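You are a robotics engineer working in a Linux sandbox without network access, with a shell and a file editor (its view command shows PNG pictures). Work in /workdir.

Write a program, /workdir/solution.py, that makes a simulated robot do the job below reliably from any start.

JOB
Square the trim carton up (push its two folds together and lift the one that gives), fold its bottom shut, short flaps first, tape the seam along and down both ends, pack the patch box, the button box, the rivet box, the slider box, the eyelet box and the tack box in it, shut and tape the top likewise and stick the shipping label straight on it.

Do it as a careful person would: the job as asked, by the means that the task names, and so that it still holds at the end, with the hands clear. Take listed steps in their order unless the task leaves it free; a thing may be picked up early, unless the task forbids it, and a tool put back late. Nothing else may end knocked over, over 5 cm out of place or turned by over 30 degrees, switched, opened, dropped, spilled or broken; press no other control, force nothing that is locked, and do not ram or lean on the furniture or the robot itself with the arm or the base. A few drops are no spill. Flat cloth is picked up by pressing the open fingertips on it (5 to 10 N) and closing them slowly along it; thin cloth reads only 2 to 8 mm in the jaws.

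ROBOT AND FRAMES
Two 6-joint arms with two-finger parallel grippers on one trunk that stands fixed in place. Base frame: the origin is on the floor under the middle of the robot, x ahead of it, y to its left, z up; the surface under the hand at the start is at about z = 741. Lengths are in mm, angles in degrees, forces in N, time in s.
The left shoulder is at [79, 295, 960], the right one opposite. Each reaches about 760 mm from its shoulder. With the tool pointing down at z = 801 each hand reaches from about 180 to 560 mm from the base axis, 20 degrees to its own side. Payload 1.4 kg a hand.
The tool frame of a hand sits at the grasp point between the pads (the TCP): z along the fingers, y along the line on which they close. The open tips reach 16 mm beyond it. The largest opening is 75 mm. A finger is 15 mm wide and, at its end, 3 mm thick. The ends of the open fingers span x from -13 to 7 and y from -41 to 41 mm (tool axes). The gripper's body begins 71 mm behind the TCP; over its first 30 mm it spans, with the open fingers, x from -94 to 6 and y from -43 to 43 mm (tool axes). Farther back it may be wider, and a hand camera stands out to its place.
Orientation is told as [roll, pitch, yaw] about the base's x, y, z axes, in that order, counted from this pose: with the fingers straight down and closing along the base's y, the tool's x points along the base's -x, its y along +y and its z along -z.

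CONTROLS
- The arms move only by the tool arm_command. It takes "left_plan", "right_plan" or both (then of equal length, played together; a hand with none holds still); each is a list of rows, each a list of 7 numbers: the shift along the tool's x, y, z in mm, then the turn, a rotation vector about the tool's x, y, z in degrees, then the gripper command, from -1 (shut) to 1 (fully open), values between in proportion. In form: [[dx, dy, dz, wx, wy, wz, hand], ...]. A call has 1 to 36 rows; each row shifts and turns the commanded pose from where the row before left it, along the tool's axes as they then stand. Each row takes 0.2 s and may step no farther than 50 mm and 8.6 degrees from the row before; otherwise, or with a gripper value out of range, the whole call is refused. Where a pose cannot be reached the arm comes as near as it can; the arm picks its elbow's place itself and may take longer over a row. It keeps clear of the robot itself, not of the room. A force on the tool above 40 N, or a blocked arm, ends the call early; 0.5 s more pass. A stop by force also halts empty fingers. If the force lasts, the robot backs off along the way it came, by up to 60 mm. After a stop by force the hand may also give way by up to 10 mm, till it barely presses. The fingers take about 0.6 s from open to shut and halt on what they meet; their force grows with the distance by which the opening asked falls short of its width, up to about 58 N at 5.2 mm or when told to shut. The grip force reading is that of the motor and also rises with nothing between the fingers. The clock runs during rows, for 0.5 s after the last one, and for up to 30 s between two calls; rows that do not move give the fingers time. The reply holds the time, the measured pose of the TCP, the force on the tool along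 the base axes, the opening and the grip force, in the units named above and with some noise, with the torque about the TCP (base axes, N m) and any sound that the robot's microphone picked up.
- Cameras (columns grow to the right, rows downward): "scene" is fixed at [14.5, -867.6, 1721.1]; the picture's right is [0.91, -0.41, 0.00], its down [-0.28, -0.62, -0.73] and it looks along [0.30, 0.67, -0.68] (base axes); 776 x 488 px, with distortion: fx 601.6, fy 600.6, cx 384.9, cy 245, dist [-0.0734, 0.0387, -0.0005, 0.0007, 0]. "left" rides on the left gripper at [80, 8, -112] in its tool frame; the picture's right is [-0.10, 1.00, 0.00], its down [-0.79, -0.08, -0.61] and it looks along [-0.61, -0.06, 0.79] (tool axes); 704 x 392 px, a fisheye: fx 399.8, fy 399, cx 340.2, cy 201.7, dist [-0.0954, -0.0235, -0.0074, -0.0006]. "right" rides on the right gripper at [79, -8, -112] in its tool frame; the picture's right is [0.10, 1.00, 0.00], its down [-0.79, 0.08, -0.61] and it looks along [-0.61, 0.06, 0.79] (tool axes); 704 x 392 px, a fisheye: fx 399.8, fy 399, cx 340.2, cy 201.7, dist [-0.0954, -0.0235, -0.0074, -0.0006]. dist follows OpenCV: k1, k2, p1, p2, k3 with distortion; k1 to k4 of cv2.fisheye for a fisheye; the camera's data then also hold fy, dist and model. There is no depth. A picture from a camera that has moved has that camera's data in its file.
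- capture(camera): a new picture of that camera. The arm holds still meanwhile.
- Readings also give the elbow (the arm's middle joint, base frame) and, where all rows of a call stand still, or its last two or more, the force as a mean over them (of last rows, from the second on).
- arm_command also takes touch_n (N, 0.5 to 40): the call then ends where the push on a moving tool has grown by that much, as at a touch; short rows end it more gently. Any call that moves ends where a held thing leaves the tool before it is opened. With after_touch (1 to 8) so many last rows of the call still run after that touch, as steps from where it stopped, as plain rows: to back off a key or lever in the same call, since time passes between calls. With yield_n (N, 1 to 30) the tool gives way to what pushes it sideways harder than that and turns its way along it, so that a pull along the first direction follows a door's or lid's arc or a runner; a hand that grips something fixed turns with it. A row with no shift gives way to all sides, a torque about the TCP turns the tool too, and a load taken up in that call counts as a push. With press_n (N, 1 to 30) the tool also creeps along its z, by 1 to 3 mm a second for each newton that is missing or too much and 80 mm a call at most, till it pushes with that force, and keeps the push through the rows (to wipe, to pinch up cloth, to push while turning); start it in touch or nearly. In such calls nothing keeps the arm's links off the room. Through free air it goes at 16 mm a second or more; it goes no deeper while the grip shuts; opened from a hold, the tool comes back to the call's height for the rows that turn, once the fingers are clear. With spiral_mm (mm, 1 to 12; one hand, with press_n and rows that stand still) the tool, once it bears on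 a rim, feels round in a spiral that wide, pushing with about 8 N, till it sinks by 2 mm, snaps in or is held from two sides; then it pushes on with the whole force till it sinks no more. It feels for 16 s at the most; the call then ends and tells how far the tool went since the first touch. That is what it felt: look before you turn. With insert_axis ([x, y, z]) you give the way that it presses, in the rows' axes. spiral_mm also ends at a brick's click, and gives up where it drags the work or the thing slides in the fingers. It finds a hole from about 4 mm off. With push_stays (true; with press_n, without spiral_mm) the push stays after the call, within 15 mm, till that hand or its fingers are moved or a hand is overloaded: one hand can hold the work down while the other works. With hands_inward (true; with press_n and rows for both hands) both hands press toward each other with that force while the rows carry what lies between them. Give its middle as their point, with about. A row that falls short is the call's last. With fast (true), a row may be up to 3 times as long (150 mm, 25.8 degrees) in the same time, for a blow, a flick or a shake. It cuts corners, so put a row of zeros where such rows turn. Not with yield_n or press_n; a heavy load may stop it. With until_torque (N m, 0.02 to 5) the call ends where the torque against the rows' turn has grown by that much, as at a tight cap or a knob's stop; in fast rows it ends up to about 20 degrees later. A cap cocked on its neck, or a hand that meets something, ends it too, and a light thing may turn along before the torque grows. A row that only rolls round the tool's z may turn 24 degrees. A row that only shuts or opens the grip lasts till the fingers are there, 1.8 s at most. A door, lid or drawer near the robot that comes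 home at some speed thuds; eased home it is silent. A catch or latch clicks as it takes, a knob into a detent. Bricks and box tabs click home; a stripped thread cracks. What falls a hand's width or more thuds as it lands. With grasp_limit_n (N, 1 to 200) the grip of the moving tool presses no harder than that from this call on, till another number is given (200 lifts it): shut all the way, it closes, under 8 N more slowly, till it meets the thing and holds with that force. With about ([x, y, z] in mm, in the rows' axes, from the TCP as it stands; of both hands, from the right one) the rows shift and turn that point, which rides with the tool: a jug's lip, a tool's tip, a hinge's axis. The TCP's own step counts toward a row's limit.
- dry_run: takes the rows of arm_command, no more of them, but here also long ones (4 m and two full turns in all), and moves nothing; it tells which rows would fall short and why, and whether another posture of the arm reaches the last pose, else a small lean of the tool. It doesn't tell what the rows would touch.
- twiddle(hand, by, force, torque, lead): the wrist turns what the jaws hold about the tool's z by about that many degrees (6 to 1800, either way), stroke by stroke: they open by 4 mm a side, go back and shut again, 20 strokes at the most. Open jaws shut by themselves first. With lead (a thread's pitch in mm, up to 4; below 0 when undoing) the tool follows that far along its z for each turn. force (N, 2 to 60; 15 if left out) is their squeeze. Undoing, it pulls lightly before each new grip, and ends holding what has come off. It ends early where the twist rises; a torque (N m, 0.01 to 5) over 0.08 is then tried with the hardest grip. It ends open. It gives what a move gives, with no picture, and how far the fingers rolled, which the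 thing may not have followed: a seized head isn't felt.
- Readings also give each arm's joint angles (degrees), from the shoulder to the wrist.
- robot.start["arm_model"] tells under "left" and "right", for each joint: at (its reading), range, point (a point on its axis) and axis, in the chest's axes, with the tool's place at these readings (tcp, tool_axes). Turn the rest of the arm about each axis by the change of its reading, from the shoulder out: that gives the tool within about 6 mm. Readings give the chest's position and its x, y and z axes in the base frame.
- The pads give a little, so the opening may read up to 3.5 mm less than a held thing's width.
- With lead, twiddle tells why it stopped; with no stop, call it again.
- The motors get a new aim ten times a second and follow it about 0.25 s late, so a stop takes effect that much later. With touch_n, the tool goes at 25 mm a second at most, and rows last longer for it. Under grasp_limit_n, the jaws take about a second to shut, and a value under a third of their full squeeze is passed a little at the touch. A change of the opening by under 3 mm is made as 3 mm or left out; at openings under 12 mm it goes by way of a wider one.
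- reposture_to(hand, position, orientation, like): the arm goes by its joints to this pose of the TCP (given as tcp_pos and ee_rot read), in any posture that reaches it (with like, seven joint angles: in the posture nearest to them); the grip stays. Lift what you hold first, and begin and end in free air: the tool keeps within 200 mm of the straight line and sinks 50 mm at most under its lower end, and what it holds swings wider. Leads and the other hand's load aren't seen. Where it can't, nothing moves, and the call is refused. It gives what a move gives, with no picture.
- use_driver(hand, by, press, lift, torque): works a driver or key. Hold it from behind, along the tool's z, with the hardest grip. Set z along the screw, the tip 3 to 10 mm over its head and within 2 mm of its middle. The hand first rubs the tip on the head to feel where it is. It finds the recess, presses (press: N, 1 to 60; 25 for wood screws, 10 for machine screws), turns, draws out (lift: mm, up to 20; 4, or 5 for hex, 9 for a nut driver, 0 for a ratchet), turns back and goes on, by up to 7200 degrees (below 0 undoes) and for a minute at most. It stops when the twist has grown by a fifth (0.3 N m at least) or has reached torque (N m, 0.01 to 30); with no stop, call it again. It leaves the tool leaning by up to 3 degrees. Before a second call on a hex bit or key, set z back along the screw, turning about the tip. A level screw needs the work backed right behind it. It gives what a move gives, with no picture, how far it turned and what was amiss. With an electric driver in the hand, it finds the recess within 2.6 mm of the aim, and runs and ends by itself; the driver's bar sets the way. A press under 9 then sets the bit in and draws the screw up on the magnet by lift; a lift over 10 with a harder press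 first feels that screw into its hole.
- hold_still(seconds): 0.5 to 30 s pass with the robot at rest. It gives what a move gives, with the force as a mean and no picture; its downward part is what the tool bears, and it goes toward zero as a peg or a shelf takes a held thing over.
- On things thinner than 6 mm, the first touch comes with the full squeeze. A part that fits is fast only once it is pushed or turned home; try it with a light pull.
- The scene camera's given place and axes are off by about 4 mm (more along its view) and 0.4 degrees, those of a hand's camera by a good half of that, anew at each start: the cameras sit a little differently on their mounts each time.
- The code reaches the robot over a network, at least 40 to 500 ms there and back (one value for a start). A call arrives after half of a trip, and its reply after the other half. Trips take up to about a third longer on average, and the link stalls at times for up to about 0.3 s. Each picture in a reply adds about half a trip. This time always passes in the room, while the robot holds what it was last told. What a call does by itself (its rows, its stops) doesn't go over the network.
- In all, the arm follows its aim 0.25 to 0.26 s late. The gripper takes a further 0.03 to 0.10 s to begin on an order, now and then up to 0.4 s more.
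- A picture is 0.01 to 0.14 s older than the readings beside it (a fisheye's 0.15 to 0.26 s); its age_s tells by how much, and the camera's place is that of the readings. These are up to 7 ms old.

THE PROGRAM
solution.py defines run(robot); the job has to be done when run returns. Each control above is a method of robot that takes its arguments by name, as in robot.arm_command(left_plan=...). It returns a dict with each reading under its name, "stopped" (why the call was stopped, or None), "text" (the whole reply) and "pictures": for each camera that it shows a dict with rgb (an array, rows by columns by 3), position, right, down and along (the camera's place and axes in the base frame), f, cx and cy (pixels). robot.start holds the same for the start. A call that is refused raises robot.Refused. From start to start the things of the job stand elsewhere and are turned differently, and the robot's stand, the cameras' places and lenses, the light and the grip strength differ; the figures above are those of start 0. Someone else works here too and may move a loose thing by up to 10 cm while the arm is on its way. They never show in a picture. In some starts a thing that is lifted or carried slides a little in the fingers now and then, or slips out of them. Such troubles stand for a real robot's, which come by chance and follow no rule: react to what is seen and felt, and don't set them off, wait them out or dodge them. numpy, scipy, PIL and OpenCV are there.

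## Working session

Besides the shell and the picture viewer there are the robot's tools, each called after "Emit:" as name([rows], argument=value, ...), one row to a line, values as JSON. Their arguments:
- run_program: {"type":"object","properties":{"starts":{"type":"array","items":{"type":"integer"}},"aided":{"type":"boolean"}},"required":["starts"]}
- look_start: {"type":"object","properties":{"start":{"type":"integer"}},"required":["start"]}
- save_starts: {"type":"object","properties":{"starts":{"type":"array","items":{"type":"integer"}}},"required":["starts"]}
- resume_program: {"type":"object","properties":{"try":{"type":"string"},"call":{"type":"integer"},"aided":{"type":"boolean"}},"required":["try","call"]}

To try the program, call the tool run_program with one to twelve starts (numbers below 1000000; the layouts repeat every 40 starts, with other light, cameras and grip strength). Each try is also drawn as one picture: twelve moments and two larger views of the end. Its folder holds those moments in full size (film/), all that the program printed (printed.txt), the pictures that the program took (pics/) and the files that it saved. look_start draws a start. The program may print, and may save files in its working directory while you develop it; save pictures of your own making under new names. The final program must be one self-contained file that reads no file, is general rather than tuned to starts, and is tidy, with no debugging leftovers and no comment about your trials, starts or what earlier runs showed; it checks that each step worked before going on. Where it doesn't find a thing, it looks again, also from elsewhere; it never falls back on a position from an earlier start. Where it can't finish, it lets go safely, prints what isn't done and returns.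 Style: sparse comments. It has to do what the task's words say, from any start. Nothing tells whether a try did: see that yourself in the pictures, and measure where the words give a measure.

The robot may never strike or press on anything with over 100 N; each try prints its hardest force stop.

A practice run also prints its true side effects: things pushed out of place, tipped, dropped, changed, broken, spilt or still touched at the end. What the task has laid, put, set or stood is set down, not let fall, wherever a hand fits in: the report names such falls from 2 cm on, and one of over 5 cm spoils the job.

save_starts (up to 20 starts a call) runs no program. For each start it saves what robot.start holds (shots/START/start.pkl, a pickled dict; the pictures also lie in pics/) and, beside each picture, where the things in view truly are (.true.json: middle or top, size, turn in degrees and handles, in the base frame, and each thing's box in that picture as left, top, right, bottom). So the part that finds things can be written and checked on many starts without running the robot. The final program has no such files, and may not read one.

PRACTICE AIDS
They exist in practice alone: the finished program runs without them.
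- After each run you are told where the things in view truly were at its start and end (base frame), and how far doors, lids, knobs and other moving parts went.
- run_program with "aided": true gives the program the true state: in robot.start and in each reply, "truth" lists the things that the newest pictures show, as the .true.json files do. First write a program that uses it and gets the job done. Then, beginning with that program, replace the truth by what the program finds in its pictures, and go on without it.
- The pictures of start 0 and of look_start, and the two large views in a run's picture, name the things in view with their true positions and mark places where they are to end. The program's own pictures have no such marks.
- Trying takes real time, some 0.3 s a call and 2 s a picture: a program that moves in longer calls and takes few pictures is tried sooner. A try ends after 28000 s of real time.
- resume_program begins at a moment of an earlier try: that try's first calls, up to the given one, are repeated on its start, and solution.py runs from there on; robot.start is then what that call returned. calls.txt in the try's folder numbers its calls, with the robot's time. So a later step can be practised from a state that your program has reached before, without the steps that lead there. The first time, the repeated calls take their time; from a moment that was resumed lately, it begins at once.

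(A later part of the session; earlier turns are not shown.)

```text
truly, parts that move: trim carton back bottom flap turns from 90 (shut) to 0 (open) degrees: 0 at the start, -2.4 to 14.6 on the way, -1.3 at the end; trim carton front bottom flap turns from 90 (shut) to 0 (open) degrees: 0 at the start, -1.4 to 15.6 on the way, 2.6 at the end; trim carton left bottom flap turns from 90 (shut) to 0 (open) degrees: 0 at the start, 0 to 159.7 on the way, 124.4 at the end; trim carton right bottom flap turns from 90 (shut) to 0 (open) degrees: -0 at the start, -0 to 107.1 on the way, 70.7 at the end; trim carton back wall turns from 90 (shut) to 0 (open) degrees: 178 at the start, 45 to 178 on the way, 92.7 at the end; trim carton left wall turns from 90 (shut) to 0 (open) degrees: 2 at the start, 2 to 135 on the way, 87.3 at the end; trim carton right wall turns from 90 (shut) to 0 (open) degrees: 2 at the start, 2 to 135 on the way, 87.7 at the end; trim carton back top flap turns from 90 (shut) to 0 (open) degrees: 0 at the start, 0 to 18.5 on the way, 6.6 at the end

start 8: the program ran to its end; ended at 1250 s after 698 calls; force stops 0; side effects: none; picture: runs/081_start8/film.png
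truly, at the start (base frame, mm): trim carton middle [328.0, -55.0, 743.0], turned -86.0 degrees; patch box middle [538.0, 180.0, 758.0], turned -111.0 degrees; trim carton inside top [284.0, -58.0, 829.0], turned -86.0 degrees; button box middle [229.0, 138.0, 758.0], turned 151.0 degrees; rivet box middle [507.0, 343.0, 755.0], turned -122.0 degrees; slider box middle [345.0, 192.0, 755.0], turned 60.0 degrees; eyelet box middle [276.0, 301.0, 754.0], turned -40.0 degrees; tack box middle [565.0, -18.0, 755.0], turned 16.0 degrees; shipping label middle [450.0, -415.0, 815.0], turned -90.0 degrees; trim carton front bottom flap middle [235.0, -61.0, 743.0], turned to 0.0 degrees (shut 90.0, open 0.0); trim carton left bottom flap middle [237.0, -25.0, 750.0], turned to 0.0 degrees (shut 90.0, open 0.0); trim carton left wall middle [326.0, -20.0, 750.0], turned to 2.0 degrees (shut 90.0, open 0.0); trim carton back bottom flap middle [245.0, -230.0, 753.0], turned to 0.0 degrees (shut 90.0, open 0.0); trim carton back wall middle [339.0, -224.0, 753.0], turned to 178.0 degrees (shut 90.0, open 0.0); trim carton left top flap middle [416.0, -14.0, 750.0], turned to 0.0 degrees (shut 90.0, open 0.0); trim carton front top flap middle [422.0, -49.0, 743.0], turned to 0.0 degrees (shut 90.0, open 0.0)
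truly, at the end (base frame, mm): trim carton middle [514.0, -16.0, 793.0], turned -104.0 degrees; shipping label middle [386.0, 4.0, 846.0], turned -16.0 degrees; trim carton right top flap middle [408.0, -75.0, 835.0], turned to 96.2 degrees (shut 90.0, open 0.0); trim carton back top flap middle [386.0, 9.0, 844.0], turned to 90.3 degrees (shut 90.0, open 0.0); trim carton right wall middle [399.0, -117.0, 793.0], turned to 87.7 degrees (shut 90.0, open 0.0); trim carton left top flap middle [449.0, 78.0, 838.0], turned to 93.1 degrees (shut 90.0, open 0.0); trim carton back wall middle [344.0, 19.0, 793.0], turned to 92.3 degrees (shut 90.0, open 0.0); trim carton front top flap middle [472.0, -6.0, 844.0], turned to 90.2 degrees (shut 90.0, open 0.0); trim carton left wall middle [458.0, 120.0, 793.0], turned to 87.7 degrees (shut 90.0, open 0.0); trim carton front bottom flap middle [472.0, -6.0, 743.0], turned to 90.0 degrees (shut 90.0, open 0.0)
truly, parts that move: trim carton front bottom flap turns from 90 (shut) to 0 (open) degrees: 0 at the start, -0.2 to 90.4 on the way, 90 at the end; trim carton left bottom flap turns from 90 (shut) to 0 (open) degrees: 0 at the start, 0 to 165.4 on the way, 92.3 at the end; trim carton left wall turns from 90 (shut) to 0 (open) degrees: 2 at the start, 2 to 135 on the way, 87.7 at the end; trim carton back bottom flap turns from 90 (shut) to 0 (open) degrees: 0 at the start, -1.8 to 90.5 on the way, 90 at the end; trim carton back wall turns from 90 (shut) to 0 (open) degrees: 178 at the start, 45 to 178 on the way, 92.3 at the end; trim carton left top flap turns from 90 (shut) to 0 (open) degrees: 0 at the start, 0 to 160.8 on the way, 93.1 at the end; trim carton front top flap turns from 90 (shut) to 0 (open) degrees: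 0 at the start, 0 to 90.4 on the way, 90.2 at the end; trim carton back top flap turns from 90 (shut) to 0 (open) degrees: 0 at the start, -0.4 to 90.4 on the way, 90.3 at the end

start 9: the program ran to its end; ended at 1581 s after 828 calls; force stops 0; side effects: none; picture: runs/081_start9/film.png
truly, at the start (base frame, mm): trim carton middle [369.0, -14.0, 743.0], turned -104.0 degrees; patch box middle [495.0, 460.0, 758.0], turned 147.0 degrees; trim carton inside top [326.0, -3.0, 829.0], turned -104.0 degrees; button box middle [303.0, 292.0, 757.0], turned 35.0 degrees; rivet box middle [440.0, 270.0, 755.0], turned 159.0 degrees; slider box middle [338.0, 199.0, 756.0], turned -100.0 degrees; eyelet box middle [248.0, 182.0, 755.0], turned -26.0 degrees; tack box middle [582.0, -1.0, 754.0], turned 1.0 degrees; shipping label middle [571.0, -299.0, 815.0], turned -116.0 degrees; trim carton front bottom flap middle [278.0, 9.0, 743.0], turned to 0.0 degrees (shut 90.0, open 0.0); trim carton left bottom flap middle [291.0, 42.0, 750.0], turned to 0.0 degrees (shut 90.0, open 0.0); trim carton left wall middle [378.0, 20.0, 750.0], turned to 2.0 degrees (shut 90.0, open 0.0); trim carton back bottom flap middle [236.0, -155.0, 753.0], turned to 0.0 degrees (shut 90.0, open 0.0); trim carton back wall middle [327.0, -179.0, 753.0], turned to 178.0 degrees (shut 90.0, open 0.0); trim carton right bottom flap middle [231.0, -190.0, 746.0], turned to -0.0 degrees (shut 90.0, open 0.0); trim carton right wall middle [318.0, -213.0, 746.0], turned to 2.0 degrees (shut 90.0, open 0.0)
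truly, at the end (base frame, mm): trim carton middle [379.0, 113.0, 793.0], turned -47.0 degrees; button box middle [299.0, 31.0, 761.0], turned -47.0 degrees; slider box middle [300.0, 24.0, 793.0], turned -45.0 degrees; eyelet box middle [338.0, 74.0, 824.0], turned 133.0 degrees; tack box middle [302.0, 24.0, 822.0], turned -46.0 degrees; shipping label middle [571.0, -299.0, 815.0], turned -116.0 degrees; trim carton front top flap middle [358.0, 93.0, 876.0], turned to 42.8 degrees (shut 90.0, open 0.0); trim carton back top flap middle [269.0, 3.0, 883.0], turned to 25.2 degrees (shut 90.0, open 0.0); trim carton left top flap middle [265.0, 110.0, 836.0], turned to 95.0 degrees (shut 90.0, open 0.0); trim carton left wall middle [234.0, 140.0, 793.0], turned to 88.4 degrees (shut 90.0, open 0.0); trim carton right top flap middle [371.0, -7.0, 838.0], turned to 93.3 degrees (shut 90.0, open 0.0); trim carton back wall middle [256.0, -10.0, 793.0], turned to 91.6 degrees (shut 90.0, open 0.0); trim carton right wall middle [401.0, -37.0, 793.0], turned to 88.4 degrees (shut 90.0, open 0.0); trim carton back bottom flap middle [287.0, 20.0, 743.0], turned to 90.0 degrees (shut 90.0, open 0.0); trim carton right bottom flap middle [371.0, -7.0, 750.0], turned to 94.3 degrees (shut 90.0, open 0.0); red tape gun middle [393.0, -476.0, 769.0], turned 46.0 degrees
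truly, parts that move: trim carton front bottom flap turns from 90 (shut) to 0 (open) degrees: 0 at the start, -1.8 to 90.6 on the way, 90 at the end; trim carton left bottom flap turns from 90 (shut) to 0 (open) degrees: 0 at the start, 0 to 170.3 on the way, 93 at the end; trim carton left wall turns from 90 (shut) to 0 (open) degrees: 2 at the start, 2 to 135 on the way, 88.4 at the end; trim carton back bottom flap turns from 90 (shut) to 0 (open) degrees: 0 at the start, 0 to 90.7 on the way, 90 at the end; trim carton back wall turns from 90 (shut) to 0 (open) degrees: 178 at the start, 45 to 178 on the way, 91.6 at the end; trim carton right bottom flap turns from 90 (shut) to 0 (open) degrees: -0 at the start, -0 to 161.2 on the way, 94.3 at the end; trim carton right wall turns from 90 (shut) to 0 (open) degrees: 2 at the start, 2 to 135 on the way, 88.4 at the end; trim carton front top flap turns from 90 (shut) to 0 (open) degrees: 0 at the start, 0 to 90.8 on the way, 42.8 at the end

start 10: the program ran to its end; ended at 1301 s after 669 calls; force stops 0; side effects: none; picture: runs/081_start10/film.png
truly, at the start (base frame, mm): trim carton middle [455.0, -32.0, 743.0], turned -99.0 degrees; patch box middle [311.0, 314.0, 758.0], turned -26.0 degrees; trim carton inside top [411.0, -25.0, 829.0], turned -99.0 degrees; button box middle [631.0, 198.0, 757.0], turned -42.0 degrees; rivet box middle [488.0, 338.0, 755.0], turned -135.0 degrees; slider box middle [515.0, 255.0, 755.0], turned 17.0 degrees; eyelet box middle [321.0, 188.0, 754.0], turned 6.0 degrees; tack box middle [406.0, 292.0, 754.0], turned -110.0 degrees; shipping label middle [529.0, -416.0, 815.0], turned -82.0 degrees; trim carton front bottom flap middle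 [362.0, -17.0, 743.0], turned to 0.0 degrees (shut 90.0, open 0.0); trim carton left bottom flap middle [372.0, 17.0, 750.0], turned to 0.0 degrees (shut 90.0, open 0.0); trim carton back bottom flap middle [336.0, -185.0, 753.0], turned to 0.0 degrees (shut 90.0, open 0.0); trim carton right bottom flap middle [335.0, -221.0, 746.0], turned to -0.0 degrees (shut 90.0, open 0.0); trim carton left wall middle [460.0, 3.0, 750.0], turned to 2.0 degrees (shut 90.0, open 0.0); trim carton back wall middle [429.0, -200.0, 753.0], turned to 178.0 degrees (shut 90.0, open 0.0); trim carton right wall middle [423.0, -235.0, 746.0], turned to 2.0 degrees (shut 90.0, open 0.0)
truly, at the end (base frame, mm): trim carton middle [503.0, -17.0, 793.0], turned -104.0 degrees; shipping label middle [373.0, 14.0, 846.0], turned -15.0 degrees; trim carton right top flap middle [397.0, -75.0, 835.0], turned to 96.2 degrees (shut 90.0, open 0.0); trim carton back top flap middle [375.0, 9.0, 844.0], turned to 90.3 degrees (shut 90.0, open 0.0); trim carton left top flap middle [439.0, 77.0, 837.0], turned to 93.8 degrees (shut 90.0, open 0.0); trim carton right wall middle [388.0, -117.0, 793.0], turned to 87.7 degrees (shut 90.0, open 0.0); trim carton back wall middle [333.0, 20.0, 793.0], turned to 92.3 degrees (shut 90.0, open 0.0); trim carton front top flap middle [461.0, -6.0, 844.0], turned to 90.2 degrees (shut 90.0, open 0.0); trim carton left wall middle [448.0, 120.0, 793.0], turned to 87.7 degrees (shut 90.0, open 0.0); trim carton front bottom flap middle [461.0, -6.0, 743.0], turned to 90.0 degrees (shut 90.0, open 0.0)
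truly, parts that move: trim carton front bottom flap turns from 90 (shut) to 0 (open) degrees: 0 at the start, -0.7 to 90.5 on the way, 90 at the end; trim carton left bottom flap turns from 90 (shut) to 0 (open) degrees: 0 at the start, 0 to 166.7 on the way, 94.3 at the end; trim carton back bottom flap turns from 90 (shut) to 0 (open) degrees: 0 at the start, 0 to 90.5 on the way, 90 at the end; trim carton right bottom flap turns from 90 (shut) to 0 (open) degrees: -0 at the start, -0 to 160.5 on the way, 93.9 at the end; trim carton left wall turns from 90 (shut) to 0 (open) degrees: 2 at the start, 2 to 135 on the way, 87.7 at the end; trim carton back wall turns from 90 (shut) to 0 (open) degrees: 178 at the start, 45 to 178 on the way, 92.3 at the end; trim carton right wall turns from 90 (shut) to 0 (open) degrees: 2 at the start, 2 to 135 on the way, 87.7 at the end; trim carton left top flap turns from 90 (shut) to 0 (open) degrees: 0 at the start, 0 to 161.2 on the way, 93.8 at the end

start 13: the program ran to its end; ended at 1475 s after 765 calls; force stops 7, the hardest at 44 N; side effects: none; picture: runs/081_start13/film.png
truly, at the start (base frame, mm): trim carton middle [416.0, 47.0, 743.0], turned -83.0 degrees; patch box middle [462.0, 240.0, 759.0], turned 47.0 degrees; trim carton inside top [372.0, 41.0, 829.0], turned -83.0 degrees; button box middle [692.0, 176.0, 757.0], turned -91.0 degrees; rivet box middle [700.0, 280.0, 755.0], turned -112.0 degrees; slider box middle [357.0, 374.0, 755.0], turned -65.0 degrees; eyelet box middle [572.0, 490.0, 754.0], turned -60.0 degrees; tack box middle [600.0, 352.0, 754.0], turned 18.0 degrees; shipping label middle [558.0, -303.0, 815.0], turned -96.0 degrees; trim carton front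 bottom flap middle [323.0, 35.0, 743.0], turned to 0.0 degrees (shut 90.0, open 0.0); trim carton back bottom flap middle [346.0, -133.0, 753.0], turned to 0.0 degrees (shut 90.0, open 0.0); trim carton left bottom flap middle [323.0, 70.0, 750.0], turned to 0.0 degrees (shut 90.0, open 0.0); trim carton right bottom flap middle [354.0, -168.0, 746.0], turned to -0.0 degrees (shut 90.0, open 0.0); trim carton back wall middle [439.0, -121.0, 753.0], turned to 178.0 degrees (shut 90.0, open 0.0); trim carton left wall middle [412.0, 82.0, 750.0], turned to 2.0 degrees (shut 90.0, open 0.0); trim carton right wall middle [443.0, -156.0, 746.0], turned to 2.0 degrees (shut 90.0, open 0.0)
truly, at the end (base frame, mm): trim carton middle [443.0, 48.0, 793.0], turned -39.0 degrees; slider box middle [372.0, -46.0, 793.0], turned -40.0 degrees; eyelet box middle [405.0, 8.0, 826.0], turned 140.0 degrees; tack box middle [371.0, -44.0, 822.0], turned -39.0 degrees; shipping label middle [558.0, -303.0, 815.0], turned -96.0 degrees; trim carton back top flap middle [349.0, -77.0, 884.0], turned to 23.7 degrees (shut 90.0, open 0.0); trim carton left top flap middle [330.0, 30.0, 836.0], turned to 95.8 degrees (shut 90.0, open 0.0); trim carton front top flap middle [421.0, 21.0, 870.0], turned to 53.6 degrees (shut 90.0, open 0.0); trim carton back wall middle [338.0, -90.0, 793.0], turned to 92.0 degrees (shut 90.0, open 0.0); trim carton left wall middle [295.0, 55.0, 793.0], turned to 88.0 degrees (shut 90.0, open 0.0); trim carton right top flap middle [451.0, -72.0, 835.0], turned to 97.2 degrees (shut 90.0, open 0.0); trim carton right wall middle [485.0, -98.0, 793.0], turned to 88.0 degrees (shut 90.0, open 0.0); trim carton right bottom flap middle [450.0, -72.0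, 746.0], turned to 89.7 degrees (shut 90.0, open 0.0)
truly, parts that move: trim carton front bottom flap turns from 90 (shut) to 0 (open) degrees: 0 at the start, -0.8 to 90.4 on the way, 90 at the end; trim carton back bottom flap turns from 90 (shut) to 0 (open) degrees: 0 at the start, -2.5 to 90.5 on the way, 90 at the end; trim carton left bottom flap turns from 90 (shut) to 0 (open) degrees: 0 at the start, 0 to 162 on the way, 91.1 at the end; trim carton right bottom flap turns from 90 (shut) to 0 (open) degrees: -0 at the start, -0 to 162.9 on the way, 89.7 at the end; trim carton back wall turns from 90 (shut) to 0 (open) degrees: 178 at the start, 45 to 178 on the way, 92 at the end; trim carton left wall turns from 90 (shut) to 0 (open) degrees: 2 at the start, 2 to 135 on the way, 88 at the end; trim carton right wall turns from 90 (shut) to 0 (open) degrees: 2 at the start, 2 to 135 on the way, 88 at the end; trim carton back top flap turns from 90 (shut) to 0 (open) degrees: 0 at the start, -1 to 58 on the way, 23.7 at the end

start 14: the program ran to its end; ended at 1237 s after 678 calls; force stops 0; side effects: none; picture: runs/081_start14/film.png
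truly, at the start (base frame, mm): trim carton middle [318.0, -86.0, 743.0], turned -78.0 degrees; patch box middle [576.0, 189.0, 758.0], turned 171.0 degrees; trim carton inside top [274.0, -95.0, 829.0], turned -78.0 degrees; button box middle [408.0, 261.0, 757.0], turned 136.0 degrees; rivet box middle [432.0, 160.0, 755.0], turned 122.0 degrees; slider box middle [387.0, 357.0, 755.0], turned -134.0 degrees; eyelet box middle [572.0, -55.0, 755.0], turned -44.0 degrees; tack box middle [575.0, 283.0, 754.0], turned 133.0 degrees; shipping label middle [450.0, -465.0, 815.0], turned -90.0 degrees; trim carton left wall middle [311.0, -52.0, 750.0], turned to 2.0 degrees (shut 90.0, open 0.0); trim carton left bottom flap middle [223.0, -70.0, 750.0], turned to 0.0 degrees (shut 90.0, open 0.0); trim carton front bottom flap middle [226.0, -105.0, 743.0], turned to 0.0 degrees (shut 90.0, open 0.0); trim carton left top flap middle [399.0, -33.0, 750.0], turned to 0.0 degrees (shut 90.0, open 0.0); trim carton front top flap middle [410.0, -67.0, 743.0], turned to 0.0 degrees (shut 90.0, open 0.0); trim carton back wall middle [353.0, -252.0, 753.0], turned to 178.0 degrees (shut 90.0, open 0.0); trim carton back bottom flap middle [261.0, -271.0, 753.0], turned to 0.0 degrees (shut 90.0, open 0.0)
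truly, at the end (base frame, mm): trim carton middle [510.0, -18.0, 793.0], turned -103.0 degrees; shipping label middle [381.0, 8.0, 846.0], turned -13.0 degrees; trim carton back top flap middle [381.0, 5.0, 844.0], turned to 90.3 degrees (shut 90.0, open 0.0); trim carton left top flap middle [444.0, 75.0, 838.0], turned to 93.0 degrees (shut 90.0, open 0.0); trim carton right top flap middle [405.0, -78.0, 835.0], turned to 97.1 degrees (shut 90.0, open 0.0); trim carton back wall middle [339.0, 15.0, 793.0], turned to 92.3 degrees (shut 90.0, open 0.0); trim carton right wall middle [397.0, -120.0, 793.0], turned to 87.7 degrees (shut 90.0, open 0.0); trim carton left wall middle [452.0, 117.0, 793.0], turned to 87.7 degrees (shut 90.0, open 0.0); trim carton front top flap middle [468.0, -8.0, 844.0], turned to 90.2 degrees (shut 90.0, open 0.0); trim carton front bottom flap middle [468.0, -8.0, 743.0], turned to 90.0 degrees (shut 90.0, open 0.0)
truly, parts that move: trim carton left wall turns from 90 (shut) to 0 (open) degrees: 2 at the start, 2 to 135 on the way, 87.7 at the end; trim carton left bottom flap turns from 90 (shut) to 0 (open) degrees: 0 at the start, 0 to 166.2 on the way, 92.6 at the end; trim carton front bottom flap turns from 90 (shut) to 0 (open) degrees: 0 at the start, -0.5 to 90.5 on the way, 90 at the end; trim carton left top flap turns from 90 (shut) to 0 (open) degrees: 0 at the start, 0 to 161 on the way, 93 at the end; trim carton front top flap turns from 90 (shut) to 0 (open) degrees: 0 at the start, 0 to 90.4 on the way, 90.2 at the end; trim carton back wall turns from 90 (shut) to 0 (open) degrees: 178 at the start, 45 to 178 on the way, 92.3 at the end; trim carton back bottom flap turns from 90 (shut) to 0 (open) degrees: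 0 at the start, -1.1 to 90.4 on the way, 90 at the end; trim carton back top flap turns from 90 (shut) to 0 (open) degrees: 0 at the start, -0.5 to 90.5 on the way, 90.3 at the end
```

```bash
cd /workdir; cat > sm.sh <<'E'
#!/bin/bash
# sm.sh run [starts]: trouble lines
for d in runs/$1_start${2:-*}; do echo "-- ${d#runs/}: $(grep '^== ' $d/log.txt | tail -1 | cut -c1-60)"; grep -E "STOP|FAILED|SHORT|KEY|lost|search|not seen|WARN" $d/log.txt | grep -v "heard snap$" | grep -v "heard rip, snap$" | sed 's/; the commanded pose.*//; s/(the readings are.*//' | cut -c1-${W:-170} | head -${N:-12}; done
E
chmod +x sm.sh; ./sm.sh 081
```

```text
-- 081_start0: == 14 stick the label on: call 649, t=1117 (real 133)
  KEY #548 heard snap, rip
  KEY #570 heard snap, rip
-- 081_start1: == 6 fold the long bottom flaps: call 204, t=366 (real 56)
  SHORT #237 right row 2 (row 2: the arm would meet the other arm; short by 3.0 mm and 1.0 degrees)
  SHORT #238 right row 5 (row 5: the arm would meet the other arm; short by 7.0 mm and 1.0 degrees)
  SHORT #239 right row 2 (row 2: the arm would meet the other arm; short by 8.0 mm and 1.0 degrees)
  SHORT #240 right row 1 (row 1: the arm would meet the other arm; short by 7.0 mm and 1.0 degrees)
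  SHORT #241 right row 13 (row 13: the arm would meet the other arm; short by 7.0 mm and 1.0 degrees)
  SHORT #242 right row 3 (row 3: the arm would meet the other arm; short by 5.0 mm and 1.0 degrees)
  KEY #243 heard snap, rip
  SHORT #246 right row 1 (row 1: the arm would meet the other arm; short by 7.0 mm and 0.0 degrees)
  SHORT #247 right row 1 (row 1: the arm would meet the other arm; short by 8.0 mm and 3.0 degrees)
  STOP #251 stopped in row 36 (right hand): the arm was blocked
FAILED #251 Failed('an arm was stopped on its way') tape:1291>put_gun:1209>travel:498
-- 081_start10: == 14 stick the label on: call 663, t=1289 (real 164)
#52 lost: the tack box is not in the fingers
   search tack box ([348.0, 222.0, 754.0], 0)
  STOP #199 stopped in row 4 (right hand): the held thing left the tool
  KEY #577 heard snap, rip
-- 081_start13: == 11 fold the long top flaps: call 531, t=992 (real 109)
  KEY #244 heard snap, rip
  STOP #517 stopped in row 7 (right hand): the force on the tool passed its limit at 40 N 
  STOP #519 stopped in row 13 (right hand): the force on the tool passed its limit at 44 N 
  STOP #520 stopped in row 12 (right hand): the force on the tool passed its limit at 43 N 
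  STOP #521 stopped in row 12 (right hand): the force on the tool passed its limit at 42 N 
  STOP #522 stopped in row 12 (right hand): the force on the tool passed its limit at 44 N 
  STOP #523 stopped in row 13 (right hand): the force on the tool passed its limit at 41 N 
  STOP #524 stopped in row 14 (right hand): the force on the tool passed its limit at 41 N 
FAILED #764 Failed('the tape does not hold the flaps') tape:1297
-- 081_start14: == 14 stick the label on: call 672, t=1225 (real 146)
  STOP #70 stopped in row 3 (left hand): the held thing left the tool
#70 lost: a held thing slipped out of the fingers
   search eyelet box ([334.0, 448.0, 754.0], 0)
  STOP #202 stopped in row 4 (right hand): the held thing left the tool
  KEY #569 heard rip, snap, rip
  KEY #570 heard snap, rip
  KEY #592 heard snap, rip
-- 081_start2: == 8 turn the carton over: call 323, t=654 (real 74)
  STOP #42 stopped in row 6 (left hand): the held thing left the tool
#42 lost: a held thing slipped out of the fingers
   search button box ([421.0, 235.0, 757.0], 0)
  STOP #424 stopped in row 15 (left hand): the held thing left the tool
  KEY #424 heard thud
#424 lost: a held thing slipped out of the fingers
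   search eyelet box ([681.0, 246.0, 760.0], 90)
#434 lost: the eyelet box is not in the fingers
   search eyelet box ([679.0, 243.0, 760.0], 90)
#447 lost: the eyelet box is not in the fingers
   search eyelet box ([678.0, 243.0, 760.0], 90)
#453 lost: the eyelet box has been moved
-- 081_start3: == 14 stick the label on: call 680, t=1461 (real 156)
#343 lost: the tack box is not in the fingers
   search tack box ([675.0, 289.0, 754.0], 0)
  KEY #580 heard snap, rip
  KEY #602 heard snap, rip
-- 081_start4: == 14 stick the label on: call 692, t=1355 (real 142)
  STOP #203 stopped in row 4 (right hand): the held thing left the tool
  SHORT #347 left  row 1 (row 1: the arm can't take that pose from this posture; short by 0.0 mm and 3.0 degrees)
  KEY #592 heard snap, rip
  KEY #614 heard snap, rip
-- 081_start5: == 14 stick the label on: call 657, t=1236 (real 152)
  STOP #40 stopped in row 5 (left hand): the held thing left the tool
#40 lost: a held thing slipped out of the fingers
   search tack box ([688.0, 181.0, 754.0], 0)
  STOP #162 stopped in row 2 (right hand): the held thing left the tool
  KEY #242 heard snap, rip
  STOP #384 stopped in row 3 (left hand): the held thing left the tool
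#384 lost: a held thing slipped out of the fingers
   search rivet box ([312.0, 321.0, 755.0], 0)
  KEY #578 heard snap, rip
-- 081_start6: == 6 fold the long bottom flaps: call 261, t=444 (real 70)
  SHORT #295 right row 2 (row 2: the arm would meet the robot's body; short by 7.0 mm and 2.0 degrees)
  SHORT #296 right row 1 (row 1: the arm would meet the robot's body; short by 6.0 mm and 2.0 degrees)
  SHORT #297 right row 1 (row 1: the arm would meet the robot's body; short by 8.0 mm and 2.0 degrees)
  SHORT #298 right row 1 (row 1: the arm would meet the robot's body; short by 9.0 mm and 2.0 degrees)
  SHORT #299 right row 1 (row 1: the arm would meet the robot's body; short by 9.0 mm and 3.0 degrees)
  SHORT #300 right row 1 (row 1: the arm would meet the robot's body; short by 10.0 mm and 3.0 degrees)
  SHORT #301 right row 1 (row 1: the arm would meet the robot's body; short by 9.0 mm and 2.0 degrees)
  SHORT #302 right row 1 (row 1: the arm would meet the robot's body; short by 10.0 mm and 2.0 degrees)
  SHORT #303 right row 1 (row 1: the arm would meet the robot's body; short by 9.0 mm and 1.0 degrees)
  SHORT #304 right row 1 (row 1: the arm would meet the robot's body; short by 9.0 mm and 1.0 degrees)
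  SHORT #305 right row 1 (row 1: the arm would meet the robot's body; short by 9.0 mm and 1.0 degrees)
  SHORT #306 right row 1 (row 1: the arm would meet the robot's body; short by 9.0 mm and 0.0 degrees)
-- 081_start8: == 14 stick the label on: call 692, t=1239 (real 155)
  SHORT #37 right row 2 (row 2: the arm would meet the robot's body; short by 6.0 mm and 0.0 degrees)
  STOP #234 stopped in row 4 (right hand): the held thing left the tool
  KEY #609 heard snap, rip
-- 081_start9: == 11 fold the long top flaps: call 634, t=1179 (real 79)
  STOP #100 stopped in row 3 (left hand): the held thing left the tool
#100 lost: a held thing slipped out of the fingers
   search tack box ([569.0, 9.0, 755.0], 1)
  STOP #223 stopped in row 2 (right hand): the held thing left the tool
  STOP #486 stopped in row 5 (left hand): the held thing left the tool
#486 lost: a held thing slipped out of the fingers
   search rivet box ([535.0, 268.0, 755.0], 0)
  STOP #642 stopped in row 4 (right hand): the held thing left the tool
#642 lost: a held thing slipped out of the fingers
FAILED #827 Failed('the tape does not hold the flaps') tape:1297
```

```bash
cd /workdir && W=125 ./lg.sh 081 1 "== 6" | grep -v SHORT | sed -n '1,3p;16,45p'; W=130 ./lg.sh 081 6 "== 5" | grep -v "SHORT" | sed -n '1,3p;24,52p'
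```

```text
== 6 fold the long bottom flaps: call 204, t=366 (real 56)
   gun 358,-458,769 45.0 0 0,0,0
#211 gun w 21.7  >C 400,-16,877 yaw 50 up 0,0,100 sh 88 fl 51,95,53,98|0,0,0,0
#230 roll (-48, 12, 7, 1, -10) at -48,1,9 F 1,0,-10 w 21.7 lean 6
#232 roll (-10, 12, 9, 1, -8) at -8,-2,10 F 1,0,-8 w 21.7 lean 8
#233 roll (30, 12, 15, 1, -7) at 33,-1,10 F 1,0,-7 w 21.7 lean 14
#234 roll (65, 12, 24, 1, -7) at 69,3,9 F 0,-1,-7 w 21.7 lean 23
#235 roll (92, 12, 33, 1, -6) at 93,-1,9 F 0,-1,-4 w 21.7 lean 31
#236 roll (108, 12, 40, 0, -5) at 78,13,9 F 2,0,-1 w 21.7 lean 40
#237 roll (124, 10, 47, 0, -2) at 102,3,10 F 0,0,-4 w 21.7 lean 43
#238 roll (136, -4, 51) at 95,8,21 F -1,0,-4 w 21.7 lean 47
#239 roll (136, -22, 52) at 93,7,22 F -1,0,-4 w 21.7 lean 47
#240 roll (134, -22, 52, -2) at 93,7,22 F -1,0,-4 w 21.7 lean 47
#241 roll (134, -24, 52, -5, -1) at 96,-18,7 F -1,0,-4 w 21.7 lean 52
#242 roll (134, -36, 51, -6, -2) at 90,-17,7 F -1,0,-4 w 21.7 lean 54
  KEY #243 heard snap, rip
#243 roll (134, -49, 50, -6, -2) at 21,36,16 F -2,9,-19 w 22.8 lean 94
#244 roll (134, -62, 47, -6, -2) at 9,33,15 F -5,7,-20 w 23.6 lean 95
#245 roll (134, -62, 42) at 9,18,8 F -2,1,-23 w 24.3 lean 86
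#246 roll (155, -62, 42) at 10,18,-10 F -1,0,-3 w 24.3 lean 81
#247 roll (170, -40, 42) at 10,18,-10 F -1,0,-3 w 24.3 lean 81
  KEY #250 heard snap
  STOP #251 stopped in row 36 (right hand): the arm was blocked; the commanded pose is now the measured one
FAILED #251 Failed('an arm was stopped on its way') tape:1291>put_gun:1209>travel:498
== 5 fold the short bottom flaps: call 227, t=385 (real 52)
   #238 C 408,-62,877 yaw 51 up 0,0,100 sh 88 fl -1,93,0,71|0,1,2,-1  off 3,3,1 1
#239 at the flaps
#275 over the seam at -139,1,30 F 0,0,1 w 21.8 lean -4  >C 301,-20,878 yaw 78 up -3,0,100 sh 88 fl 0,137,4,70|8,1,1,-1
#277 roll (-155, -56, -3) at -155,2,-58 F 0,0,0 w 21.8 lean -4
#278 roll (-138, -56, -3, 2) at -119,3,-57 F 1,0,0 w 21.8 lean -7
#279 roll (-136, -56, -3, 5) at -118,1,-57 F 4,0,0 w 21.8 lean -7
#280 roll (-136, -42, -3, 5, 1) at -114,-5,-38 F 4,1,1 w 21.8 lean -7
#281 roll (-136, -27, -3, 5, 1) at -111,-3,-21 F 3,1,0 w 21.8 lean -7
#282 roll (-136, -12, -2, 5, 1) at -108,-1,-6 F 3,1,0 w 21.8 lean -6
#283 roll (-136, -6, -1, 1.5, 1) at -113,1,-4 F 0,1,0 w 21.8 lean -5
#284 roll (-135, 10, 1, 1, 0) at -114,4,5 F 0,1,1 w 21.8 lean -3
#285 roll (-122, 13, 3, 1, -2) at -109,5,6 F 1,0,-1 w 21.8 lean -0
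#286 roll (-110, 12, 4, 1, -7) at -101,25,-19 F 2,0,-1 w 21.8 lean -0
#287 roll (-80, 12, 6, 1, -8) at -103,26,-25 F 3,-1,-2 w 21.8 lean 6
#288 roll (-48, 12, 7, 1, -10) at -105,26,-27 F 5,-2,-3 w 21.8 lean 11
#290 roll (-10, 12, 9, 1, -8) at 21,18,-44 F 1,-1,0 w 22.1 lean 2
#291 roll (30, 12, 15, 1, -7) at 26,25,-41 F 2,-3,-3 w 21.8 lean 12
#292 roll (65, 12, 24, 1, -7) at 92,-9,-42 F -1,-1,-2 w 21.8 lean 19
#293 roll (92, 12, 33, 1, -6) at 104,-17,-33 F -1,-2,-2 w 21.8 lean 31
#294 roll (108, 12, 40, 0, -5) at 108,-22,-20 F -1,-2,-1 w 21.8 lean 39
#295 roll (124, 10, 47, 0, -2) at 109,-25,-17 F -1,0,-4 w 21.8 lean 41
#296 roll (136, -4, 51) at 109,-25,-17 F -1,0,-4 w 21.8 lean 41
#297 roll (136, -22, 52) at 109,-25,-17 F -1,0,-4 w 21.8 lean 41
#298 roll (134, -22, 52, -2) at 109,-25,-17 F -1,0,-4 w 21.8 lean 41
#299 roll (134, -24, 52, -5, -1) at 109,-25,-17 F -1,0,-4 w 21.8 lean 41
#300 roll (134, -36, 51, -6, -2) at 109,-25,-17 F -1,0,-4 w 21.8 lean 41
#301 roll (134, -49, 50, -6, -2) at 110,-25,-17 F -1,0,-4 w 21.8 lean 41
#302 roll (134, -62, 47, -6, -2) at 110,-25,-17 F -1,0,-4 w 21.8 lean 41
#303 roll (134, -62, 42, -4, -1) at 110,-25,-17 F -1,0,-4 w 21.8 lean 41
#304 roll (134, -62, 38, -4, -1) at 110,-25,-17 F -1,0,-4 w 21.8 lean 41
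#305 roll (134, -62, 34, -4, -1) at 110,-25,-17 F -1,0,-4 w 21.8 lean 41
```

```bash
cd /workdir && W=125 ./lg.sh 081 6 "== 4" "== 5" | awk '{printf "%s | ", $0} END {print ""}' | sed 's/fold //g; s/extra //g'; echo; W=125 ./lg.sh 081 13 "== 10" "== 11" | sed 's/; the comm.*//; s/the force on the tool passed its//; s/(the read.*//' | awk '{printf "%s | ", $0} END {print ""}' | sed 's/fold //g; s/extra //g'; echo; W=125 ./lg.sh 081 9 "== 11" | grep -v " roll " | head -20;  W=125 ./lg.sh 081 9 "== 11" | grep " roll " | head -32 | cut -c1-75 | awk 'NR%2==1'
```

```text
== 4 get the tape gun ready: call 196, t=337 (real 24) | #197 at the flaps | #198 0 0.9 | #199 15 1.2 | #200 28 0.5 | #201 40 0.0 | #202 58 0.0 | #203 75 2.6 | #204 90 6.4 | #205 105 6.0 | #206 120 5.7 | #207 135 6.3 | #208 146 8.3 | #209 158 8.9 | #211 0 0.3 | #212 15 1.2 | #213 28 0.3 | #214 40 0.0 | #215 58 0.0 | #216 75 0.0 | #217 90 0.0 | #218 105 0.0 | #219 120 0.0 | #220 135 0.0 | #221 146 0.0 | #222 158 0.0 |    #227 C 394,-13,877 yaw -3 up 0,0,100 sh 89 fl -1,93,-1,71|0,1,0,-1  off 17,-3,0 -4 | == 5 the short bottom flaps: call 227, t=385 (real 52) | 

== 10 the short top flaps: call 498, t=916 (real 69) |    #508 C 402,-21,793 yaw 49 up 0,0,100 sh 92 fl 0,96,0,97|90,91,90,98  off -3,0,-1 -1 | #509 at the flaps | #510 0 2.4 | #511 10 2.1 | #512 20 1.3 | #513 30 1.9 | #514 45 1.3 | #515 60 0.0 | #516 75 5.5 |   STOP #517 stopped in row 7 (right hand):  limit at 40 N  | #517 90 0.0 |   STOP #519 stopped in row 13 (right hand):  limit at 44 N  | #519 0 0.0 |   STOP #520 stopped in row 12 (right hand):  limit at 43 N  | #520 10 0.0 |   STOP #521 stopped in row 12 (right hand):  limit at 42 N  | #521 20 0.0 |   STOP #522 stopped in row 12 (right hand):  limit at 44 N  | #522 30 0.0 |   STOP #523 stopped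 in row 13 (right hand):  limit at 41 N  | #523 45 0.0 |   STOP #524 stopped in row 14 (right hand):  limit at 41 N  | #524 60 0.0 | #525 75 0.0 | #526 90 0.0 |    #531 C 399,-21,793 yaw 48 up 0,0,100 sh 92 fl 51,96,24,97|90,91,90,98  off -3,1,0 -1 | == 11 the long top flaps: call 531, t=992 (real 109) | 

== 11 fold the long top flaps: call 634, t=1179 (real 79)
   gun 381,-489,769 46.0 0 0,0,0
  STOP #642 stopped in row 4 (right hand): the held thing left the tool; the commanded pose is now the measured one
#642 lost: a held thing slipped out of the fingers
   gun 379,-501,769 46.0 0 None
   #650 C 404,-9,793 yaw 49 up 0,0,100 sh 92 fl 51,95,32,96|90,96,90,98  off 0,0,0 -0
   gun 379,-501,769 46.0 0 0,0,0
#659 gun w 21.8  >C 404,-9,793 yaw 49 up 0,0,100 sh 92 fl 51,95,32,96|90,96,90,98
#665 over the seam at -139,0,37 F 0,0,-1 w 21.8 lean -4  >C 401,-10,793 yaw 50 up 0,0,100 sh 92 fl 90,95,31,96|90,96,90,98
  KEY #694 heard snap
   gun 385,-498,769 45.0 0 6,3,0
   #710 C 401,-10,793 yaw 50 up 0,0,100 sh 92 fl 54,95,30,96|90,96,90,98  off -3,-1,0 1
   gun 385,-498,769 45.0 0 0,0,0
#719 gun w 21.8  >C 401,-11,793 yaw 50 up 0,0,100 sh 92 fl 54,95,30,96|90,96,90,98
#725 over the seam at -141,-1,37 F 0,0,-1 w 21.8 lean -3  >C 399,-11,793 yaw 51 up 0,0,100 sh 92 fl 90,95,29,96|90,96,90,98
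  KEY #754 heard snap
   gun 390,-505,769 45.0 0 5,-7,0
   #770 C 399,-11,793 yaw 51 up 0,0,100 sh 92 fl 54,95,28,96|90,96,90,98  off -2,-1,0 1
   gun 390,-505,769 45.0 0 0,0,0
#778 gun w 21.8  >C 399,-11,793 yaw 51 up 0,0,100 sh 92 fl 54,95,28,96|90,96,90,98
#667 roll (-155, -56, -3) at -153,8,-65 F 0,0,0 w 21.8 lean -4
#669 roll (-136, -56, -3, 5) at -136,3,-58 F 5,-1,0 w 21.8 lean -5
#671 roll (-136, -27, -3, 5, 1) at -136,0,-28 F 4,0,1 w 21.8 lean -4
#673 roll (-136, -6, -1, 1.5, 1) at -129,-8,0 F 1,1,1 w 21.8 lean -3
#675 roll (-122, 13, 3, 1, -2) at -116,7,10 F 1,0,-1 w 21.8 lean 1
#677 roll (-80, 12, 6, 1, -8) at -119,7,9 F 3,-1,-7 w 21.8 lean 10
#680 roll (-10, 12, 9, 1, -8) at -18,-11,14 F 1,0,-8 w 21.8 lean 10
#682 roll (65, 12, 24, 1, -7) at 63,-1,14 F 1,0,-6 w 21.8 lean 23
#684 roll (108, 12, 40, 0, -5) at 104,2,13 F 0,0,-4 w 21.8 lean 40
#686 roll (136, -4, 51) at 130,-5,11 F 0,1,0 w 21.8 lean 51
#688 roll (134, -22, 52, -2) at 143,-2,-27 F -2,1,1 w 21.8 lean 50
#690 roll (134, -36, 51, -6, -2) at 148,5,-38 F -7,-1,-2 w 21.8 lean 50
#692 roll (134, -62, 47, -6, -2) at 150,3,-65 F -7,-2,-2 w 21.8 lean 46
#694 roll (134, -62, 38, -4, -1) at 148,-3,-61 F -5,-1,-2 w 21.8 lean 38
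#696 roll (155, -62, 34) at 156,1,-56 F 0,1,1 w 21.8 lean 33
#727 roll (-155, -56, -3) at -153,7,-62 F 0,-1,0 w 21.8 lean -4
```

```bash
cd /workdir && python3 - <<'E'
import cv2,glob,numpy as np
ims=[]
for s,ks in ((13,(8,9,11)),(9,(9,10,11))):
    fs=sorted(glob.glob('runs/081_start%d/film/*.png'%s))
    for k in ks:
        i=cv2.imread(fs[k]); cv2.putText(i,'%d %s'%(s,fs[k].split('/')[-1]),(4,14),0,0.5,(0,255,255),1); ims.append(cv2.resize(i,(520,327)))
cv2.imwrite('tmp/m.png',np.vstack([np.hstack(ims[:3]),np.hstack(ims[3:])]))
E
```

```text
(no output)
```

View /workdir/tmp/m.png

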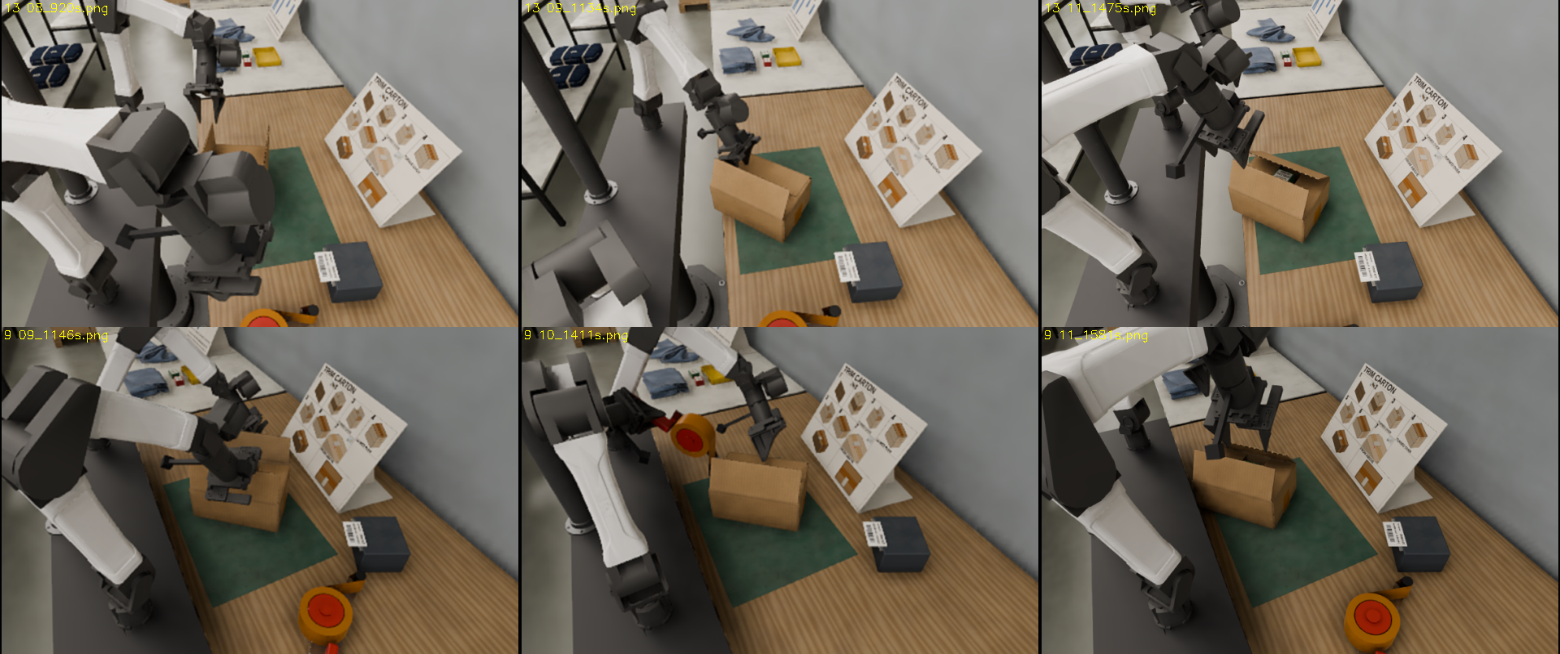

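```bash
cd /workdir && cat > tmp/st.py <<'E'
from lib import *
import base64,re
MODEL=eval([l for l in open('/workdir/devlib.py') if l.startswith('MODEL')][0][8:])
class R0:
    start=None
def states(run):
    return {x['n']:x for x in map(json.loads,open('/workdir/runs/%s/state.txt'%run))}
_A={}
def arms_at(x, start):
    if start not in _A:
        r=R0(); r.start=pickle.load(open('/workdir/shots/%d/start.pkl'%start,'rb')) if start<20 else None
        if r.start is None: r.start={**x['last'],'arm_model':MODEL,'chest position':[0,0,960]}
        _A[start]=Arms(r)
    a=_A[start]; a.last=x['last']; a.grip=x['grip']; a.sent={s:(np.array(v[0]),np.array(v[1])) for s,v in x['cmd'].items()}
    d,a.error,a.weight,a.load,a.room,a.slack,*_=pickle.loads(base64.b64decode(x['job'])); a.correct(a.error)
    J={}
    for k,(cls,v) in d.items():
        if cls=='Carton': o=object.__new__(Carton); o.__dict__.update(v); v=o
        J[k]=v
    return a,J
E
cat > tmp/f1.py <<'E'
from st import *
run=sys.argv[1]
for st in map(int,sys.argv[2].split(',')):
    S=states('%s_start%d'%(run,st)); L=open('/workdir/runs/%s_start%d/log.txt'%(run,st)).read()
    rows=[(int(m[1]),int(m[2]),float(m[3])) for m in re.finditer(r'#(\d+) fold (\d+) extra ([\d.]+)',L)]
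    groups=[]
    for r in rows:
        if r[1]==0: groups.append([])
        groups[-1].append(r)
    for g,G in enumerate(groups):
        s=('right','left')[g%2]; short=len(G)>9; out=''
        for n,ang,ex in G:
            if not 38<ang<106: continue
            a,J=arms_at(S[n],st); C=J['carton']; i=((3,1) if short else (2,0))[g%2]
            cr,o=C.hinge(i); p,R=a.pose(s); w=a.width(s)
            tips=sorted([p+R@V(7,k*w/2,16) for k in (1,-1)],key=lambda t:t@o)
            u=[((t-cr)@o,(t-cr)[2]) for t in tips]
            out+=' %d: r%2d a%3d o%3d,%3d e%d'%(ang,np.hypot(*u[0]),np.degrees(np.arctan2(-u[0][0],u[0][1])),u[1][0],u[1][1],ex)
        print('%2d %s%s%s'%(st,'BT'[g>3],'S' if short else 'L',s[0]),out)
E
cd tmp && python3 f1.py 081 6,13,9,0,4
```

```text
 6 BSr  40: r71 a 39 o 28, 49 e0 58: r69 a 59 o 12, 14 e0 75: r68 a 61 o  7,  0 e2 90: r66 a 59 o  6, -4 e6 105: r62 a 64 o  7,-10 e6
 6 BSl  40: r66 a 39 o 31, 47 e0 58: r65 a 61 o 14, 10 e0 75: r64 a 72 o  5,-13 e0 90: r60 a 92 o  5,-38 e0 105: r60 a112 o 11,-56 e0
 6 BLr  45: r73 a 27 o 32, 32 e6 60: r78 a 35 o 17, 24 e5 75: r82 a 41 o  5, 18 e5 90: r72 a-173 o 81,-85 e0
 6 BLl  45: r63 a-12 o 83, 37 e6 60: r45 a-16 o 81, 15 e5 75: r26 a-37 o 84, -6 e5 90: r14 a-92 o 83,-27 e4
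13 BSr  40: r72 a 39 o 28, 50 e0 58: r71 a 58 o 10, 15 e0 75: r66 a 68 o  5, -8 e0 90: r62 a 93 o  3,-39 e0 105: r59 a111 o 11,-54 e0
13 BSl  40: r72 a 40 o 27, 49 e0 58: r71 a 58 o  9, 15 e0 75: r68 a 71 o  1,-12 e0 90: r65 a 90 o  0,-37 e0 105: r63 a106 o  5,-52 e0
13 BLr  45: r68 a 46 o 17, 14 e0 60: r68 a 57 o  6, -1 e0 75: r64 a 68 o  3,-15 e1 90: r58 a 89 o  6,-35 e0
13 BLl  45: r63 a 43 o 23, 13 e0 60: r63 a 59 o 10, -5 e0 75: r65 a 76 o  1,-22 e0 90: r62 a 90 o  2,-38 e0
13 TSr  40: r69 a 39 o 30, 48 e0 58: r68 a 59 o 13, 14 e0 75: r67 a 71 o  3,-12 e0 90: r61 a 90 o  3,-36 e0 105: r58 a107 o 10,-52 e0
13 TSl  40: r67 a 35 o 35, 51 e0 58: r68 a 56 o 14, 16 e0 75: r68 a 75 o  1,-16 e0 90: r67 a 92 o -2,-39 e0 105: r65 a106 o  3,-53 e0
13 TLr  45: r74 a 43 o 15, 19 e1 60: r74 a 57 o  1,  1 e0 75: r74 a 57 o  0,  0 e5 90: r77 a 56 o -1,  1 e0
13 TLl  45: r63 a 41 o 26, 17 e0 60: r57 a 53 o 20,  0 e0 75: r53 a 75 o 14,-21 e0 90: r52 a 91 o 14,-35 e0
 9 BSr  40: r69 a 39 o 30, 49 e0 58: r69 a 58 o 12, 15 e0 75: r67 a 71 o  2,-11 e0 90: r60 a 92 o  5,-38 e0 105: r58 a112 o 13,-54 e0
 9 BSl  40: r72 a 40 o 27, 49 e0 58: r72 a 58 o  8, 15 e0 75: r70 a 71 o  0,-11 e0 90: r67 a 90 o -2,-38 e0 105: r65 a105 o  2,-52 e0
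 9 BLr  45: r69 a 47 o 15, 13 e0 60: r69 a 59 o  4, -2 e0 75: r65 a 69 o  3,-15 e0 90: r60 a 90 o  5,-37 e0
 9 BLl  45: r62 a 40 o 27, 16 e0 60: r57 a 59 o 16, -6 e0 75: r58 a 76 o  8,-23 e0 90: r58 a 91 o  6,-38 e0
 9 TSr  40: r72 a 42 o 26, 49 e0 58: r72 a 58 o 10, 16 e0 75: r70 a 70 o  0,-10 e0 90: r65 a 89 o  0,-35 e0 105: r63 a105 o  4,-50 e0
 9 TSl  40: r69 a 37 o 32, 50 e0 58: r69 a 56 o 13, 16 e0 75: r69 a 75 o  0,-15 e0 90: r67 a 91 o -2,-39 e0 105: r66 a104 o  1,-52 e0
 9 TLr  45: r75 a 43 o 14, 20 e1 60: r75 a 57 o  0,  1 e0 75: r75 a 58 o -1,  0 e5 90: r69 a 61 o  1, -5 e4
 9 TLl  45: r64 a 43 o 23, 15 e0 60: r64 a 60 o  9, -4 e0 75: r64 a 75 o  2,-21 e0 90: r62 a 90 o  2,-38 e0
 0 BSr  40: r72 a 40 o 27, 50 e0 58: r71 a 57 o 11, 16 e0 75: r67 a 73 o  3,-13 e0 90: r58 a 93 o  7,-39 e0 105: r56 a112 o 15,-54 e0
 0 BSl  40: r71 a 40 o 27, 49 e0 58: r69 a 60 o 10, 13 e0 75: r66 a 71 o  3,-12 e0 90: r65 a 90 o  0,-37 e0 105: r63 a106 o  5,-52 e0
 0 BLr  45: r70 a 45 o 16, 16 e0 60: r69 a 58 o  4, -1 e0 75: r66 a 69 o  2,-16 e0 90: r60 a 89 o  4,-36 e0
 0 BLl  45: r62 a 40 o 26, 15 e0 60: r60 a 59 o 13, -5 e0 75: r62 a 75 o  4,-22 e0 90: r62 a 91 o  2,-39 e0
 0 TSr  40: r69 a 39 o 30, 49 e0 58: r69 a 59 o 12, 13 e0 75: r66 a 72 o  3,-13 e0 90: r62 a 91 o  3,-37 e0 105: r59 a110 o 10,-54 e0
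 0 TSl  40: r68 a 37 o 33, 50 e0 58: r67 a 56 o 15, 16 e0 75: r68 a 75 o  1,-15 e0 90: r66 a 92 o -1,-39 e0 105: r64 a104 o  4,-51 e0
 0 TLr  45: r73 a 42 o 17, 20 e1 60: r73 a 56 o  3,  2 e0 75: r67 a 69 o  0,-15 e2 90: r59 a 90 o  5,-36 e0
 0 TLl  45: r61 a 40 o 28, 15 e0 60: r60 a 58 o 14, -4 e0 75: r61 a 75 o  4,-22 e0 90: r59 a 91 o  5,-38 e0
 4 BSr  40: r71 a 39 o 28, 50 e0 58: r70 a 59 o 11, 14 e0 75: r67 a 71 o  3,-11 e0 90: r60 a 94 o  5,-40 e0 105: r58 a112 o 13,-55 e0
 4 BSl  40: r72 a 41 o 26, 48 e0 58: r72 a 59 o  8, 14 e0 75: r66 a 73 o  3,-13 e0 90: r62 a 92 o  3,-39 e0 105: r61 a110 o  9,-54 e0
 4 BLr  45: r69 a 46 o 16, 14 e0 60: r69 a 58 o  5, -1 e0 75: r64 a 69 o  3,-16 e0 90: r59 a 89 o  6,-36 e0
 4 BLl  45: r59 a 42 o 27, 11 e0 60: r60 a 60 o 13, -6 e0 75: r61 a 76 o  4,-24 e0 90: r61 a 91 o  3,-39 e0
 4 TSr  40: r68 a 40 o 30, 48 e0 58: r67 a 60 o 13, 12 e0 75: r66 a 72 o  3,-12 e0 90: r62 a 89 o  3,-36 e0 105: r59 a107 o  9,-52 e0
 4 TSl  40: r70 a 39 o 30, 50 e0 58: r70 a 56 o 12, 17 e0 75: r68 a 75 o  0,-15 e0 90: r66 a 93 o  0,-41 e0 105: r65 a105 o  3,-52 e0
 4 TLr  45: r73 a 43 o 15, 19 e0 60: r73 a 56 o  2,  1 e0 75: r68 a 68 o  0,-14 e1 90: r62 a 89 o  2,-37 e0
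 4 TLl  45: r63 a 42 o 24, 14 e0 60: r64 a 58 o 10, -3 e0 75: r64 a 70 o  3,-16 e0 90: r59 a 91 o  5,-38 e0
```

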